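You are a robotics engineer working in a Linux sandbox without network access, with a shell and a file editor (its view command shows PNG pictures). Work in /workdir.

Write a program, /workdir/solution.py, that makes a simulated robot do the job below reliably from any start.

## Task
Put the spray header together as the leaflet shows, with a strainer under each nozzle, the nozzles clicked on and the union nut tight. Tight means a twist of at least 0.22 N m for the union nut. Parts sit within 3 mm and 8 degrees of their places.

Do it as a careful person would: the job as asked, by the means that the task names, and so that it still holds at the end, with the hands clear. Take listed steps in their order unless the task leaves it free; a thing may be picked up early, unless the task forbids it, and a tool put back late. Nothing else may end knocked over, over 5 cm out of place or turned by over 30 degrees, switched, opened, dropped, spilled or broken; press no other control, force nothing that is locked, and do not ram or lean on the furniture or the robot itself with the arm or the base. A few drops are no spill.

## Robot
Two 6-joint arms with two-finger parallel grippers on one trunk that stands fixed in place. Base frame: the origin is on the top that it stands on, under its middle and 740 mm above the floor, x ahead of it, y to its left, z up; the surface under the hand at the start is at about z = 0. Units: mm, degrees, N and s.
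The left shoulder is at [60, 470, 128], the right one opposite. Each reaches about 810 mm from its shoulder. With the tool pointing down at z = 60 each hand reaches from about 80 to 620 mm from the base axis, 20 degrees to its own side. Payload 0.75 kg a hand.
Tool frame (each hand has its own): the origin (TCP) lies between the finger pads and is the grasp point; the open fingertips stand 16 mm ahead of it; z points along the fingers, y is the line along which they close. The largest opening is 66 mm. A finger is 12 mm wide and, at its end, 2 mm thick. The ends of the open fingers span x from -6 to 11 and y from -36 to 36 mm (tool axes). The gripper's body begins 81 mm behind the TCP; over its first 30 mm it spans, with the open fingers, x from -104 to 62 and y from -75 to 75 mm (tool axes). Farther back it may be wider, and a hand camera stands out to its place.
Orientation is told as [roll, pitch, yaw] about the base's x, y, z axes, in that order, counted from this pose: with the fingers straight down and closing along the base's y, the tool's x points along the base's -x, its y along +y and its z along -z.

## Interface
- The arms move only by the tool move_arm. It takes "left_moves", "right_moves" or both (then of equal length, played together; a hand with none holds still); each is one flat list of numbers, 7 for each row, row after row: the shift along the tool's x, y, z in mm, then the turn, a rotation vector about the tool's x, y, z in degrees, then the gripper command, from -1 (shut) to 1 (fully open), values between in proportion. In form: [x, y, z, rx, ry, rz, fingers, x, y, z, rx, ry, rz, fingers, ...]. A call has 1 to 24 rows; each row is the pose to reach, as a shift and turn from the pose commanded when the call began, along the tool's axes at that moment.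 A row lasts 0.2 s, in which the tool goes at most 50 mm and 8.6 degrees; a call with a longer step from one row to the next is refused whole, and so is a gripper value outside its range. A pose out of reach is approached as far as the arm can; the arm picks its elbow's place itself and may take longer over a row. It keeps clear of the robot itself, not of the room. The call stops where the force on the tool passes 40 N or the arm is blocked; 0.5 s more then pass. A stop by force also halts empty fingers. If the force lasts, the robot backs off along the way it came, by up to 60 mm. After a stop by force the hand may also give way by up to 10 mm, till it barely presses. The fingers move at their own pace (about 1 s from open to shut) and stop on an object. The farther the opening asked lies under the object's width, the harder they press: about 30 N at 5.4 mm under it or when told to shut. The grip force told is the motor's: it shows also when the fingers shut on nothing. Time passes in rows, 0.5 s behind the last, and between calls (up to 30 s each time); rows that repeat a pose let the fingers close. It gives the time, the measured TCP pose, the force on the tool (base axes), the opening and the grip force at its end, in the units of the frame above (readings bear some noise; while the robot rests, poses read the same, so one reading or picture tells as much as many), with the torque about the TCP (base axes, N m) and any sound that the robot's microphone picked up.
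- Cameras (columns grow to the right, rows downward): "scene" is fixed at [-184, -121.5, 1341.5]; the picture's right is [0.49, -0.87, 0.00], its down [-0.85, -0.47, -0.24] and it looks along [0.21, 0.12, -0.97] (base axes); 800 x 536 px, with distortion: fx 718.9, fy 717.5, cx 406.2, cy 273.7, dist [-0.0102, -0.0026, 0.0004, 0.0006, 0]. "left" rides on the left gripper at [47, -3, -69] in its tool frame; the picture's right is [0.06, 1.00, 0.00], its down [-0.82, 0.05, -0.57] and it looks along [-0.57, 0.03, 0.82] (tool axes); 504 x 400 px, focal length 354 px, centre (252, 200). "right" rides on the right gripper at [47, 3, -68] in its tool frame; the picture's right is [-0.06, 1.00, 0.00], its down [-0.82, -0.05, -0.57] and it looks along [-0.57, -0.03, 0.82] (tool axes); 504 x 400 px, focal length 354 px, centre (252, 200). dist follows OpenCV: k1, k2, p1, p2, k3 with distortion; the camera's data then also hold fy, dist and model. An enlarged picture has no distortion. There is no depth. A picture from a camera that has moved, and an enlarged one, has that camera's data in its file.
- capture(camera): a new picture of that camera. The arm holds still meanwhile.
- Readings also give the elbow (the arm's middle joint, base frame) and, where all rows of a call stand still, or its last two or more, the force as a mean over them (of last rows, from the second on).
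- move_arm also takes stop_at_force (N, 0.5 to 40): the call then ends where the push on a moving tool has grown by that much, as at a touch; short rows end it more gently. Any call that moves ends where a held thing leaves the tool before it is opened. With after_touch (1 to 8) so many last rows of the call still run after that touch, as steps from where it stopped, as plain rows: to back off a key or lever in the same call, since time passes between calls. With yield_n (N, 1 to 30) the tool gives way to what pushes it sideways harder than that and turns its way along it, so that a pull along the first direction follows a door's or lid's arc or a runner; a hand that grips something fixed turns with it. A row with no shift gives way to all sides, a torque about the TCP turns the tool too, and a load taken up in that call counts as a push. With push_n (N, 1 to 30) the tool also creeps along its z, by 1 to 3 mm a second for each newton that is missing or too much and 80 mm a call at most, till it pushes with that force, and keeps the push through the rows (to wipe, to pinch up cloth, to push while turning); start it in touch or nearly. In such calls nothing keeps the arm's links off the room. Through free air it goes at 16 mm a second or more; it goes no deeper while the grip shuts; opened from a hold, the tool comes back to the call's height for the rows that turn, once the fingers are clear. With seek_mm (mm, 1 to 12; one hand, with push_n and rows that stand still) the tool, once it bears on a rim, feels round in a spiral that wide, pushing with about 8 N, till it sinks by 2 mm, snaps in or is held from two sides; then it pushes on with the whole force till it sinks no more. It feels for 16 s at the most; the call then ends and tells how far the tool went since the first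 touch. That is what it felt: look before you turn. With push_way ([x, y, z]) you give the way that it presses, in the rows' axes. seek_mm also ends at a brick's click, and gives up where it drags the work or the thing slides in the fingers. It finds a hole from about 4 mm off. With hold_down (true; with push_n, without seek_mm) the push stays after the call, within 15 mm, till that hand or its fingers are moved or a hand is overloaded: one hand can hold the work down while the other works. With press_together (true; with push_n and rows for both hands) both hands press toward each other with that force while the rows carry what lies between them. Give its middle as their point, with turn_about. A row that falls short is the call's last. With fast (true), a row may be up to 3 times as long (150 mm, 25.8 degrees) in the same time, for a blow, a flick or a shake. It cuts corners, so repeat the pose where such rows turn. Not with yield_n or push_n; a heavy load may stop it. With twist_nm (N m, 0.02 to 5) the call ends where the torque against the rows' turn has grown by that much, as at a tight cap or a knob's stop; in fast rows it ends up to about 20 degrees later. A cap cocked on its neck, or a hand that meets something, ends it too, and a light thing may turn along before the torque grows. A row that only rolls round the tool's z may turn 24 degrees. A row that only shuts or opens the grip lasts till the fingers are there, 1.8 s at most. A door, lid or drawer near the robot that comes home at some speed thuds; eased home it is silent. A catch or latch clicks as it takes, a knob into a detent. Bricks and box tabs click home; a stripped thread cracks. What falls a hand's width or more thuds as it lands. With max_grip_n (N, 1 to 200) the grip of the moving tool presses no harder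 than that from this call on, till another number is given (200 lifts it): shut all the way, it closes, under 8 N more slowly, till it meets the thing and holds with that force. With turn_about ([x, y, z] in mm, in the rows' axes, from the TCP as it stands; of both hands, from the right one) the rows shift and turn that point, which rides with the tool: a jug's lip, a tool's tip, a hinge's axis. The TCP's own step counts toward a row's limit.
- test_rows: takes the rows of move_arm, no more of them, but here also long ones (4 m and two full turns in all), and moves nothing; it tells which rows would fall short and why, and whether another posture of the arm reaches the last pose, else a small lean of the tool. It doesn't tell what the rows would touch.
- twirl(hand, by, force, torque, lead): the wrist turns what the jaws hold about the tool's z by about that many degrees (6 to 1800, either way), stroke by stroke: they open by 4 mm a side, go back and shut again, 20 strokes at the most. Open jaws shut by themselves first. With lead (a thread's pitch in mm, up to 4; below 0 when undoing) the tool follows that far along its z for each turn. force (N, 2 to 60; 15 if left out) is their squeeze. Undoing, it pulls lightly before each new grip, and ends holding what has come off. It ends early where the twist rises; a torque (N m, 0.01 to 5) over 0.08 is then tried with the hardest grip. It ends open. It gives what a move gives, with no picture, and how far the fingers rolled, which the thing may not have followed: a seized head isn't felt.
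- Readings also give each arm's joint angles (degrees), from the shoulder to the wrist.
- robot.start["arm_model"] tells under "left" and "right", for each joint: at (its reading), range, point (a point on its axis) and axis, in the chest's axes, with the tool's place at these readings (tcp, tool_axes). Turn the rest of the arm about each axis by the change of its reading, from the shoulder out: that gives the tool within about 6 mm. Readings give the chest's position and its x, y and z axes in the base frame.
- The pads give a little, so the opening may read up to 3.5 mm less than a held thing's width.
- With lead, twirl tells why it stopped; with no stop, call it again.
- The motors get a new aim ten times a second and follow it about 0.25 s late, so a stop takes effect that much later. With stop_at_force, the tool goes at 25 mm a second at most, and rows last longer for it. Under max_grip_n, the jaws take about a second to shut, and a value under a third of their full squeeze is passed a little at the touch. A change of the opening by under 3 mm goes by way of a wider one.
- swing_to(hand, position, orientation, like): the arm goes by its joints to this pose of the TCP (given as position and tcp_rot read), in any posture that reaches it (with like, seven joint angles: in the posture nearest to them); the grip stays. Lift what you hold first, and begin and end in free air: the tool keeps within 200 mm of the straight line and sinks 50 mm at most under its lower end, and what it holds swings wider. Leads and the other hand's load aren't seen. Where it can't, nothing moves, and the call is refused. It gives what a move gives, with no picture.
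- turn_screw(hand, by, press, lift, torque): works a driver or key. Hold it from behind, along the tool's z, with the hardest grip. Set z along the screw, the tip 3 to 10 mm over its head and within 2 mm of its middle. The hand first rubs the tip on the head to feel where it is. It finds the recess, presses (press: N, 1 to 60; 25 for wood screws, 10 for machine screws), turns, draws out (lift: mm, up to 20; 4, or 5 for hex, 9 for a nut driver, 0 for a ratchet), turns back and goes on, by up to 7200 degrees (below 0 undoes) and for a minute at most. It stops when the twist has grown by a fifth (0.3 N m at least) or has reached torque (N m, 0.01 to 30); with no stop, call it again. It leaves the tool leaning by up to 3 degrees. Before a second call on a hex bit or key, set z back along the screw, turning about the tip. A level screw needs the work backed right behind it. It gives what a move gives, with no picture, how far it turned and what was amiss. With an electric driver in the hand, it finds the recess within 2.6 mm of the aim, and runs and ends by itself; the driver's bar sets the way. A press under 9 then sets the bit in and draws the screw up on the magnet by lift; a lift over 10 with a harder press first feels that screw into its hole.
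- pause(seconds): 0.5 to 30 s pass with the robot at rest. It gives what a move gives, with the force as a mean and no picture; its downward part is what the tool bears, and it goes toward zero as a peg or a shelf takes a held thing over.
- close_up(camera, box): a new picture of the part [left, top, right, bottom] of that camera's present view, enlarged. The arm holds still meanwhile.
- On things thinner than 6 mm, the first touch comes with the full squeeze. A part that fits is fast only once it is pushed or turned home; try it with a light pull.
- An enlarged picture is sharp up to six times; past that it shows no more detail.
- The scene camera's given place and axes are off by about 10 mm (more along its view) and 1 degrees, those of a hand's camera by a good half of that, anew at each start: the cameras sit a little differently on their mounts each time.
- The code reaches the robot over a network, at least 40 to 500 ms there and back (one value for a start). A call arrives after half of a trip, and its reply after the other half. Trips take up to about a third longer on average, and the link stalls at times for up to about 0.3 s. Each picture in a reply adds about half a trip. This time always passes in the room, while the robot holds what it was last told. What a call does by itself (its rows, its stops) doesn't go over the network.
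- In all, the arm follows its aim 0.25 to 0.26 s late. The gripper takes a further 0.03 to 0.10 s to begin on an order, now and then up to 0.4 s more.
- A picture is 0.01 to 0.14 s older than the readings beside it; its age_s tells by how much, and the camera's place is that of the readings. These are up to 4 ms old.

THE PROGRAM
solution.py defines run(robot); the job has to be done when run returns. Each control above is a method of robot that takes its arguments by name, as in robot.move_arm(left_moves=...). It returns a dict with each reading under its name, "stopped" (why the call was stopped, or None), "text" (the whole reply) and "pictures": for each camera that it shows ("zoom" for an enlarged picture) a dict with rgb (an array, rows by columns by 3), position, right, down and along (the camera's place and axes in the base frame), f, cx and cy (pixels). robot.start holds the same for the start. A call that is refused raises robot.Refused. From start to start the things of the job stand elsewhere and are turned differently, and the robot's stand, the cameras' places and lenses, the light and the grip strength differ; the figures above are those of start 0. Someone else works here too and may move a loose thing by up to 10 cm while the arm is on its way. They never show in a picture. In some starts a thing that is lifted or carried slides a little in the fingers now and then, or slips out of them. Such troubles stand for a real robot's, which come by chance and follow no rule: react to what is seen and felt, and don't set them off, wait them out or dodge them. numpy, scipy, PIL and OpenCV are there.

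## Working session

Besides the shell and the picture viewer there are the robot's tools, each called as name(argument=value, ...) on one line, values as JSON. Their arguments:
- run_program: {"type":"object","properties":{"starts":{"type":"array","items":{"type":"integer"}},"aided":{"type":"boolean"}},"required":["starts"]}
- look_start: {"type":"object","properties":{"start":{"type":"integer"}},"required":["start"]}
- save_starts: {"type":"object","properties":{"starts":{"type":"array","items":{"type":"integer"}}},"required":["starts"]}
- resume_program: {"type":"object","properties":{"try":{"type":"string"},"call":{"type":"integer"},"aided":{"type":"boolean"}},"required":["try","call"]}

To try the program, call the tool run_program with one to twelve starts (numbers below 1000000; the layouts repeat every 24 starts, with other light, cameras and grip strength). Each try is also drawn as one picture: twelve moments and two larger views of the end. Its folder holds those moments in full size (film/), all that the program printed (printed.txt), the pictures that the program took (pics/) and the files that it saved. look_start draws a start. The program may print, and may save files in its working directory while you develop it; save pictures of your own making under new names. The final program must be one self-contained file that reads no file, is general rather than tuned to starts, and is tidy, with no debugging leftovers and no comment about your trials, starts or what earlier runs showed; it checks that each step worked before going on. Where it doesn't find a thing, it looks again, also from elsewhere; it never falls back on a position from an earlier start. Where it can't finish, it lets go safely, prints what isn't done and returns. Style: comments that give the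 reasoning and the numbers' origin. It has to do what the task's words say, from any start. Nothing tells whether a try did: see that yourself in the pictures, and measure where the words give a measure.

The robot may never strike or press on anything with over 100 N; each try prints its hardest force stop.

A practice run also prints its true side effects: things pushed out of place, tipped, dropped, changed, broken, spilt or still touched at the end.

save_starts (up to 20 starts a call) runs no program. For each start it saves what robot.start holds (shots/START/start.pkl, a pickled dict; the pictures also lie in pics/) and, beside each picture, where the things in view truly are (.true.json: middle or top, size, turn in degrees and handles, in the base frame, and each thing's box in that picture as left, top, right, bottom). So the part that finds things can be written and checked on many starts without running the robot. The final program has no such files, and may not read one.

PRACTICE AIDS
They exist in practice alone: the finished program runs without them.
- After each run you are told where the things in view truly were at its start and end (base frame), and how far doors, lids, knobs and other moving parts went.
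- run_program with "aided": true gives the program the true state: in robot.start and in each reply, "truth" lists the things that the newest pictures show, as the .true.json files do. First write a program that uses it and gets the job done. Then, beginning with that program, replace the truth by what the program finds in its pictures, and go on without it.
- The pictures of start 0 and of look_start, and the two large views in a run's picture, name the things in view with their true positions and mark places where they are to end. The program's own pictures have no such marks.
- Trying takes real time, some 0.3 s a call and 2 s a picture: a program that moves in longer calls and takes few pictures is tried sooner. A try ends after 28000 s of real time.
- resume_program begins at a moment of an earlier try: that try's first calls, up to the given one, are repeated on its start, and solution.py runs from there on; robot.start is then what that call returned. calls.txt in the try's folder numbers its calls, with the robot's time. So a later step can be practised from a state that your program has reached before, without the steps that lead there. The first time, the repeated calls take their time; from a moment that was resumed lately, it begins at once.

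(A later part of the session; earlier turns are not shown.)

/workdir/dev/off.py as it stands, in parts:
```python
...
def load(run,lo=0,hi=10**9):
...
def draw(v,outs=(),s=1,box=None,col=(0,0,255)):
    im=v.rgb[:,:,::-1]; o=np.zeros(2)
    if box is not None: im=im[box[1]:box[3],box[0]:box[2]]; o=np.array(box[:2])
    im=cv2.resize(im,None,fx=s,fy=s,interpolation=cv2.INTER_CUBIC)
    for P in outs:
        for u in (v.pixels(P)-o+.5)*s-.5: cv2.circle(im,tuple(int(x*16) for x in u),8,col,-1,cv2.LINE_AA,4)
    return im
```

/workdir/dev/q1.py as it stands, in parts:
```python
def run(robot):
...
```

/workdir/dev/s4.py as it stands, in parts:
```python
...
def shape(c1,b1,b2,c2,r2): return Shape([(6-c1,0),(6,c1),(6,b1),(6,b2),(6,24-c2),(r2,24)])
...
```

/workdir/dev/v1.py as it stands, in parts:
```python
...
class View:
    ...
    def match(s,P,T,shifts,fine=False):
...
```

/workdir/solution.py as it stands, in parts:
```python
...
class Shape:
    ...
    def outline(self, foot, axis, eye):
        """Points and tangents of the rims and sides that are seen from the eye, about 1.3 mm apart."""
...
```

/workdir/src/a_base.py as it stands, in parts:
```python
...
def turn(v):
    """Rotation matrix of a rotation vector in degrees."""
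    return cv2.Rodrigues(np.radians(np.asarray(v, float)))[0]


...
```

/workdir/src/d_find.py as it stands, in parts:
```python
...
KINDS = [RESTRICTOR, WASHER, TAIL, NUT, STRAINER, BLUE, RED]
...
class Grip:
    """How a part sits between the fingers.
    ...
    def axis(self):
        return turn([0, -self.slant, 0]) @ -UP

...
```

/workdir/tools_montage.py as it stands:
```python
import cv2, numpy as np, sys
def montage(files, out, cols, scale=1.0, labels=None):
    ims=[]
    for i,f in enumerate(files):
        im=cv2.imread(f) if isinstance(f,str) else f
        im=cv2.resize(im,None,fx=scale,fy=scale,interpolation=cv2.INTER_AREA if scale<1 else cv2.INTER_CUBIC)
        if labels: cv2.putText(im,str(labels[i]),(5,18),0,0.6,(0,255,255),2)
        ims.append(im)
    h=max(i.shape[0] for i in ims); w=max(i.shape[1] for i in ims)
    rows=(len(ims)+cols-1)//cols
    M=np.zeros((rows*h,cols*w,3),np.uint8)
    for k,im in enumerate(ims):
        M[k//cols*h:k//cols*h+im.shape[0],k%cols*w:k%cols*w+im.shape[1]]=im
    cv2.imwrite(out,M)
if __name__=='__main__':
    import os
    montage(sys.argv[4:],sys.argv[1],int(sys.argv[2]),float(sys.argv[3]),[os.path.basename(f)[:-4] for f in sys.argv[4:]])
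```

```bash
cd /workdir; grep -v press runs/027_start4/printed.txt | cut -c1-200 | head -75; cat > dev/pics.py <<'E'
# pics.py run lo hi [cols] : the program's pictures between two calls
exec(open('/workdir/dev/off.py').read())
def pics(run,lo,hi):
    L=pickle.load(open(f'/workdir/runs/{run}/log.pkl','rb')); out=[]
    for nm,k,o in L[1:]:
        if lo<=o['n']<=hi and o['pictures']: out.append((f"{run[-3:]}:{o['n']}",cv2.imdecode(list(o['pictures'].values())[0]['rgb'],1)[:,:,::-1].copy()))
    return out
if __name__=='__main__':
    a=sys.argv[1:]; P=[]
    while a: P+=pics(a[0],int(a[1]),int(a[2])); a=a[3:]
    montage([p[1] for p in P],'tmp/m.png',min(len(P),4 if len(P)<13 else 6),1 if len(P)<13 else .66,[p[0] for p in P])
E
rm -f tmp/m.png; python3 dev/pics.py 027_start0 160 180 027_start5 166 170 027_start4 275 276 027_start4 308 310
```

```text
[54 132] gauge [ 193.91 -120.03  -68.49] [0.15 0.46 1.39] [4, 6, 1, 2, 1, 3, 3, 9, 4, 4, 4, 7, 5, 4, 2, 4, 4, 2, 7, 3, 4, 2]
[72 179] union nut [(347, -246, 0, 0.78)]
[72 179] blue nozzle [(80, -342, 0, 0.87), (209, -392, 0, 0.81), (351, -319, 0, 0.78), (336, -451, 0, 0.63)]
[72 179] red nozzle [(41, -276, 0, 0.91), (226, -334, 0, 0.85), (143, -305, 0, 0.83), (293, -313, 0, 0.78), (297, 308, 0, 0.57)]
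[72 179] hose tail [(340, -159, 0, 0.82), (229, 311, 0, 0.59)]
[72 179] flow restrictor [(355, -38, 0, 0.85)]
[72 179] washer [(340, -92, 0, 0.94)]
[72 179] strainer [(123, 164, 4, 0.97), (164, 184, 4, 0.96), (183, 144, 4, 0.95), (222, 166, 4, 0.94), (84, 145, 4, 0.92), (203, 206, 4, 0.86), (143, 124, 4, 0.85), (103, 105, 4, 0.85), (418, -160, 0,
[76 220] pick flow restrictor right 0 [355.93 -38.17  19.     0.     0.   175.56] 0.95 [-0.17  0.71  0.  ]
[81 226]   grip 14.1 [-0.44 -0.18 -3.53  0.36 -0.25]
[84 233] fit 8 0 [ 194.09 -119.56   39.47    0.      0.     69.04] 0.91 [-0.2  -0.11  0.  ]
[85 233]   held [ 0.49 -0.   15.47] 0 0.77 [-1.8  0.   3.   0. ] [-0.73 -0.11  0.75  0.79]
[90 239]   over [ 1.6   0.39 18.78 -0.01 -0.29] [('flow restrictor', [194.0, -114.0, 57.0], 1, [43.0, 71.0], -32.0)]
[101 253]   seat 0.62 False [('flow restrictor', [193.0, -114.0, 39.0], 0, [25.0, 53.0], -31.0)]
[104 256]   fitted 0.87 [('flow restrictor', [193.0, -114.0, 38.0], 0, [24.0, 52.0], -31.0)]
[107 263] pick washer right 0 [340.24 -92.06   2.     0.     0.   188.43] 0.91 [0.15 0.8  0.  ]
[113 273]   grip 29.0 [ 0.86 -0.58 -1.9  -0.09  0.03]
[116 280] fit 8 0 [ 193.64 -120.75   40.1     0.      0.     69.04] 0.89 [-0.42 -0.28  0.  ]
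[117 280]   held [-0.77 -0.    0.1 ] 0 0.65 [-2.4  0.   3.   0. ] [-1.26 -0.12  0.8   0.44]
[123 288]   over [-0.61  0.46 14.59  0.2   0.07] [('sealing washer', [192.0, -114.0, 59.0], 1, [55.0, 63.0], -15.0)]
[131 298]   seat -0.27 False [('sealing washer', [192.0, -114.0, 44.0], 1, [40.0, 49.0], -15.0)]
[134 300]   fitted 0.87 [('sealing washer', [192.0, -114.0, 44.0], 0, [40.0, 48.0], -15.0)]
[136 304] pick hose tail right 0 [ 340.5  -159.77   22.      0.      0.     92.86] 0.85 [-0.62  0.51  0.  ]
[143 316]   grip 21.7 [-0.17  0.07 -0.45  0.26  0.06]
[145 320] fit 8 0 [ 193.93 -119.97   69.55    0.      0.     69.04] 0.84 [-0.8  -0.42  0.  ]
[146 320]   held [ 0.06 -0.   21.55] 0 0.76 [-1.2  0.   0.   0. ] [-0.95 -0.1  -0.29  0.59]
[151 326]   over [ 0.27 -0.21  7.66 -0.06  0.22] [('hose tail', [192.0, -114.0, 76.0], 1, [55.0, 98.0], 59.0)]
[156 333]   seat 1.04 False [('hose tail', [192.0, -114.0, 70.0], 0, [48.0, 91.0], 59.0)]
[159 335]   fitted 0.87 [('hose tail', [192.0, -115.0, 70.0], 0, [48.0, 91.0], 59.0)]
[162 342] pick union nut right 0 [ 347.8 -246.6    6.     0.     0.   187.8] 0.74 [0.99 0.61 0.  ]
[169 354]   grip 42.2 [-0.05 -0.08 -0.65  0.04 -0.06]
[172 360] fit 8 0 [ 193.94 -119.96   48.35    0.      0.     69.04] 0.89 [-1.4  -1.27  0.  ]
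[173 360]   held [ 0.07 -0.    5.35] 0 0.65 [-2.7  0.   3.   4. ] [-1.74 -0.12  2.32  1.42]
[179 368]   over [-0.05  0.22 50.84 -0.04 -0.02] []
[193 385]   seat -1.28 False []
[196 388]   fitted 0.74 []
[199 394] nut right 219.04 -80.96 0.68 [ 194.02 -120.33   48.  ]
[209 408]   stroke 274.25 [  -6.21    1.11   -1.73   -0.13    0.22 -274.03] -0.01 41.9 False None
[216 420]   stroke 274.45 [  -5.59    0.28   -1.57    0.08   -0.17 -274.12] 0.02 42.1 False None
[223 431]   stroke 274.95 [  -5.95    1.06   -2.28    0.27    0.54 -274.4 ] 0.04 42.1 False None
[230 442]   stroke 272.75 [  -6.37    1.15   -2.4    -0.08   -0.37 -272.31] -0.22 42.0 True stopped in row 6 (right hand): the torque grew by the amount asked; the commanded pose is now the measured o
[232 445]   pull 275.85 0.45
[233 446]   pull 278.15 0.6
[236 448]   tight 1101.79 36.88 0.52 []
[239 456] pick strainer left 0 [ 203.77  206.09   19.      0.      0.   -106.41] 0.9 [-2.23 -2.11  0.  ]
[245 464]   grip 10.4 [-1.39  1.86 -1.9  -0.3   0.41]
[247 467] fit 1 0 [189.32   6.59  37.08   0.     0.   -74.4 ] 0.9 [-0.75 -1.    0.  ]
[248 467]   held [-1.49  0.   13.08] 0 0.58 [0. 0. 0. 0.] [ 0.28 -0.02 -0.95  0.48]
[253 473]   over [ 0.    0.27 15.6  -0.01 -0.1 ] [('jet strainer', [187.0, 12.0, 52.0], 1, [40.0, 64.0], 147.0)]
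[261 483]   seat -0.14 False [('jet strainer', [187.0, 11.0, 36.0], 1, [24.0, 48.0], 147.0)]
[264 486]   fitted 0.89 [('jet strainer', [187.0, 11.0, 36.0], 0, [24.0, 48.0], 147.0)]
[266 489] pick strainer left 0 [164.06 184.28  19.     0.     0.   -69.98] 0.88 [-3.9   1.85  0.  ]
[273 498]   grip 10.8 [ 0.78 -1.74  0.38  0.13 -0.45]
[275 502] fit 0 0 [111.78 -27.66  39.37   0.     0.   -84.05] 0.91 [-0.46 -1.11  0.  ]
[276 502]   held [ 2.02 -0.   15.37] 0 0.66 [-0.9  0.   0.   0. ] [-0.22 -0.02 -0.73 -1.11]
[282 509]   over [-0.29  0.13 15.49 -0.   -0.04] [('jet strainer', [109.0, -20.0, 51.0], 1, [39.0, 63.0], 106.0)]
[293 522]   seat -0.33 False [('jet strainer', [109.0, -21.0, 36.0], 1, [24.0, 48.0], 106.0)]
[296 525]   fitted 0.9 [('jet strainer', [109.0, -21.0, 36.0], 0, [24.0, 48.0], 106.0)]
[298 529] pick strainer left 0 [222.68 166.19  19.     0.     0.   -16.83] 0.88 [-2.76  2.46  0.  ]
[306 539]   grip 10.4 [-0.2   0.2  -0.19 -0.06  0.  ]
[308 543] fit 3 0 [210.18 -46.7   38.81   0.     0.   -73.79] 0.9 [-0.76  0.1   0.  ]
[309 543]   held [-0.25 -0.   14.81] 0 0.61 [ 2.7  0.   6.  20. ] [ 1.74  0.26  8.4  19.16]
Traceback (most recent call last):
  File "solution.py", line 1364, in run
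    step(); r.mark(b)
    ~~~~^^
  File "solution.py", line 1296, in <lambda>
    return lambda: self.bring(kind, k)
                   ~~~~~~~~~~^^^^^^^^^
  File "solution.py", line 1205, in bring
    self.fit(arm, k)
    ~~~~~~~~^^^^^^^^
  File "solution.py", line 1176, in fit
    arm.move(lifted(home, kind.meets - kind.seat + 30))
    ~~~~~~~~^^^^^^^^^^^^^^^^^^^^^^^^^^^^^^^^^^^^^^^^^^^
```

View /workdir/tmp/m.png

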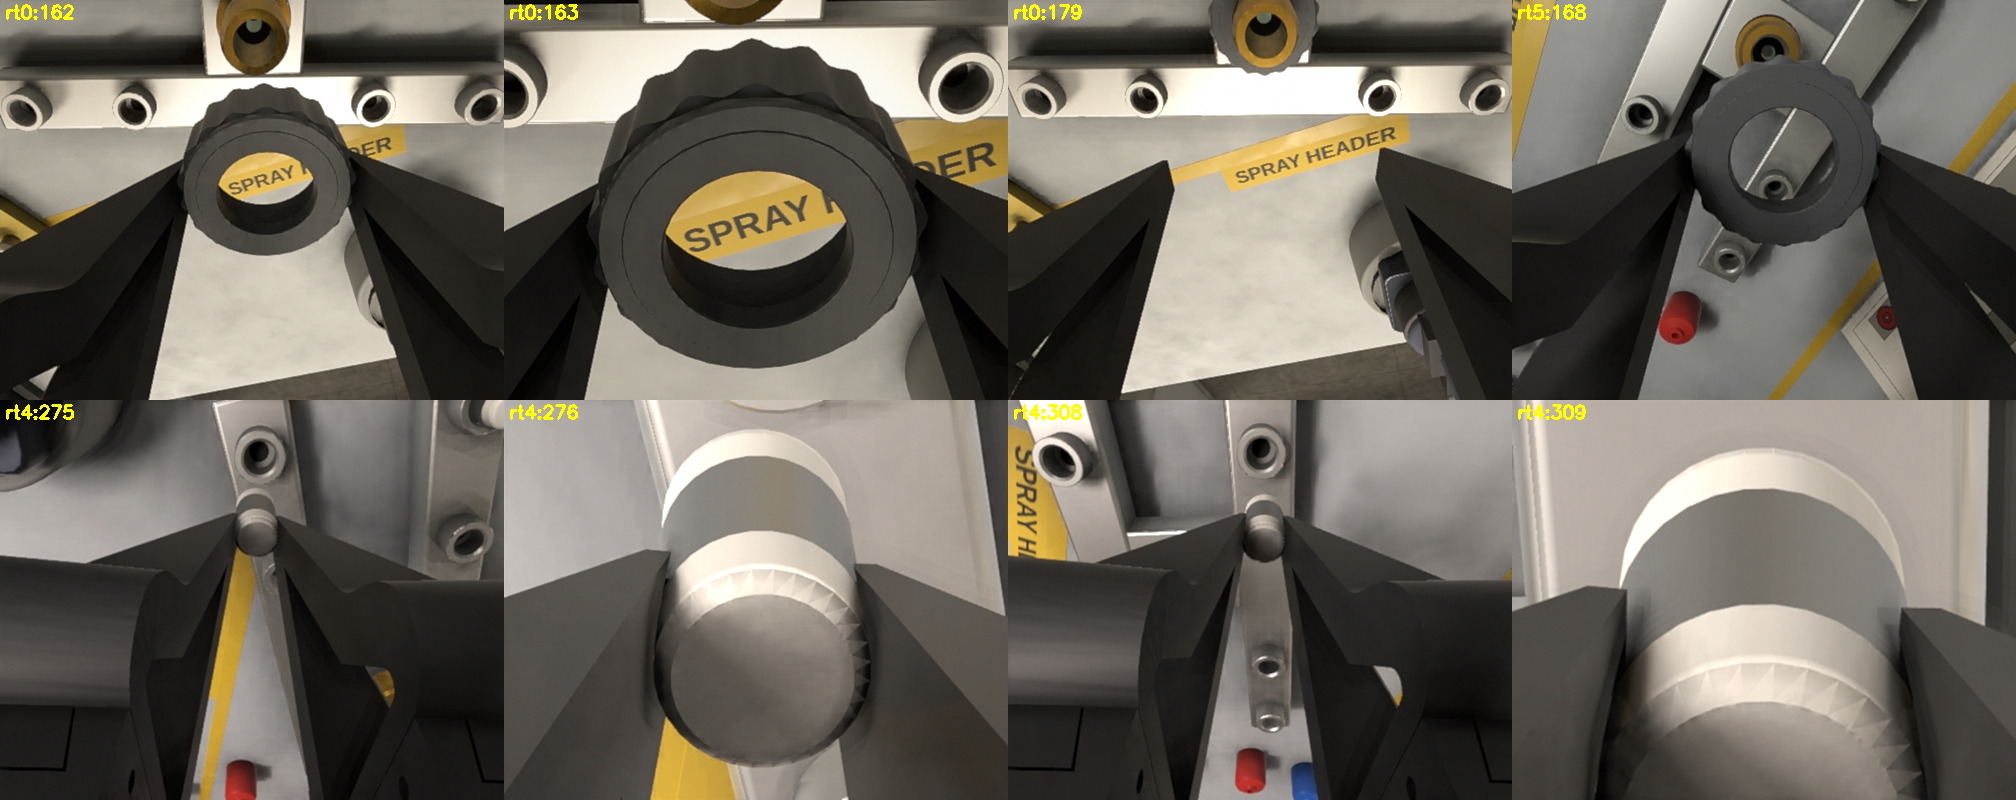

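```bash
cd /workdir; cat > dev/h2.py <<'E'
# zoomed in-hand pictures, with the fitted outline
exec(open('/workdir/dev/off.py').read())
import re
def helds(run):
    out=[]; kind=None
    for l in open(f'/workdir/runs/{run}/printed.txt'):
        m=re.match(r'\[(\d+) \d+\] pick (.*?) (left|right)',l)
        if m: kind=[k for k in KINDS if k.name==m[2]][0]
        m=re.match(r'\[(\d+) \d+\]   held \[(.*?)\] (\S+) \S+ \[.*?\] \[(.*?)\]',l)
        if m: out.append((int(m[1]),kind,np.array(m[2].split(),float),float(m[3]),np.array(m[4].split(),float)))
    return out
if __name__=='__main__':
    I=[]
    for run in sys.argv[1:]:
        arms,V,L=load(run,73); V={L[v.n][2]['n']:v for v in V}
        for n,k,foot,slant,x in helds(run):
            v=V[n]; sw=turn([0,-x[3],0]); g=Grip(k,slant)
            I.append(draw(v,[k.shape.outline(v.tip+v.tool@(sw@foot+x[:3]),v.tool@sw@g.axis(),v.eye)[0]],1.3))
    montage(I[:12],'tmp/m.png',3)
E
rm -f tmp/m.png; python3 dev/h2.py 027_start4 027_start5
```

```text
(no output)
```

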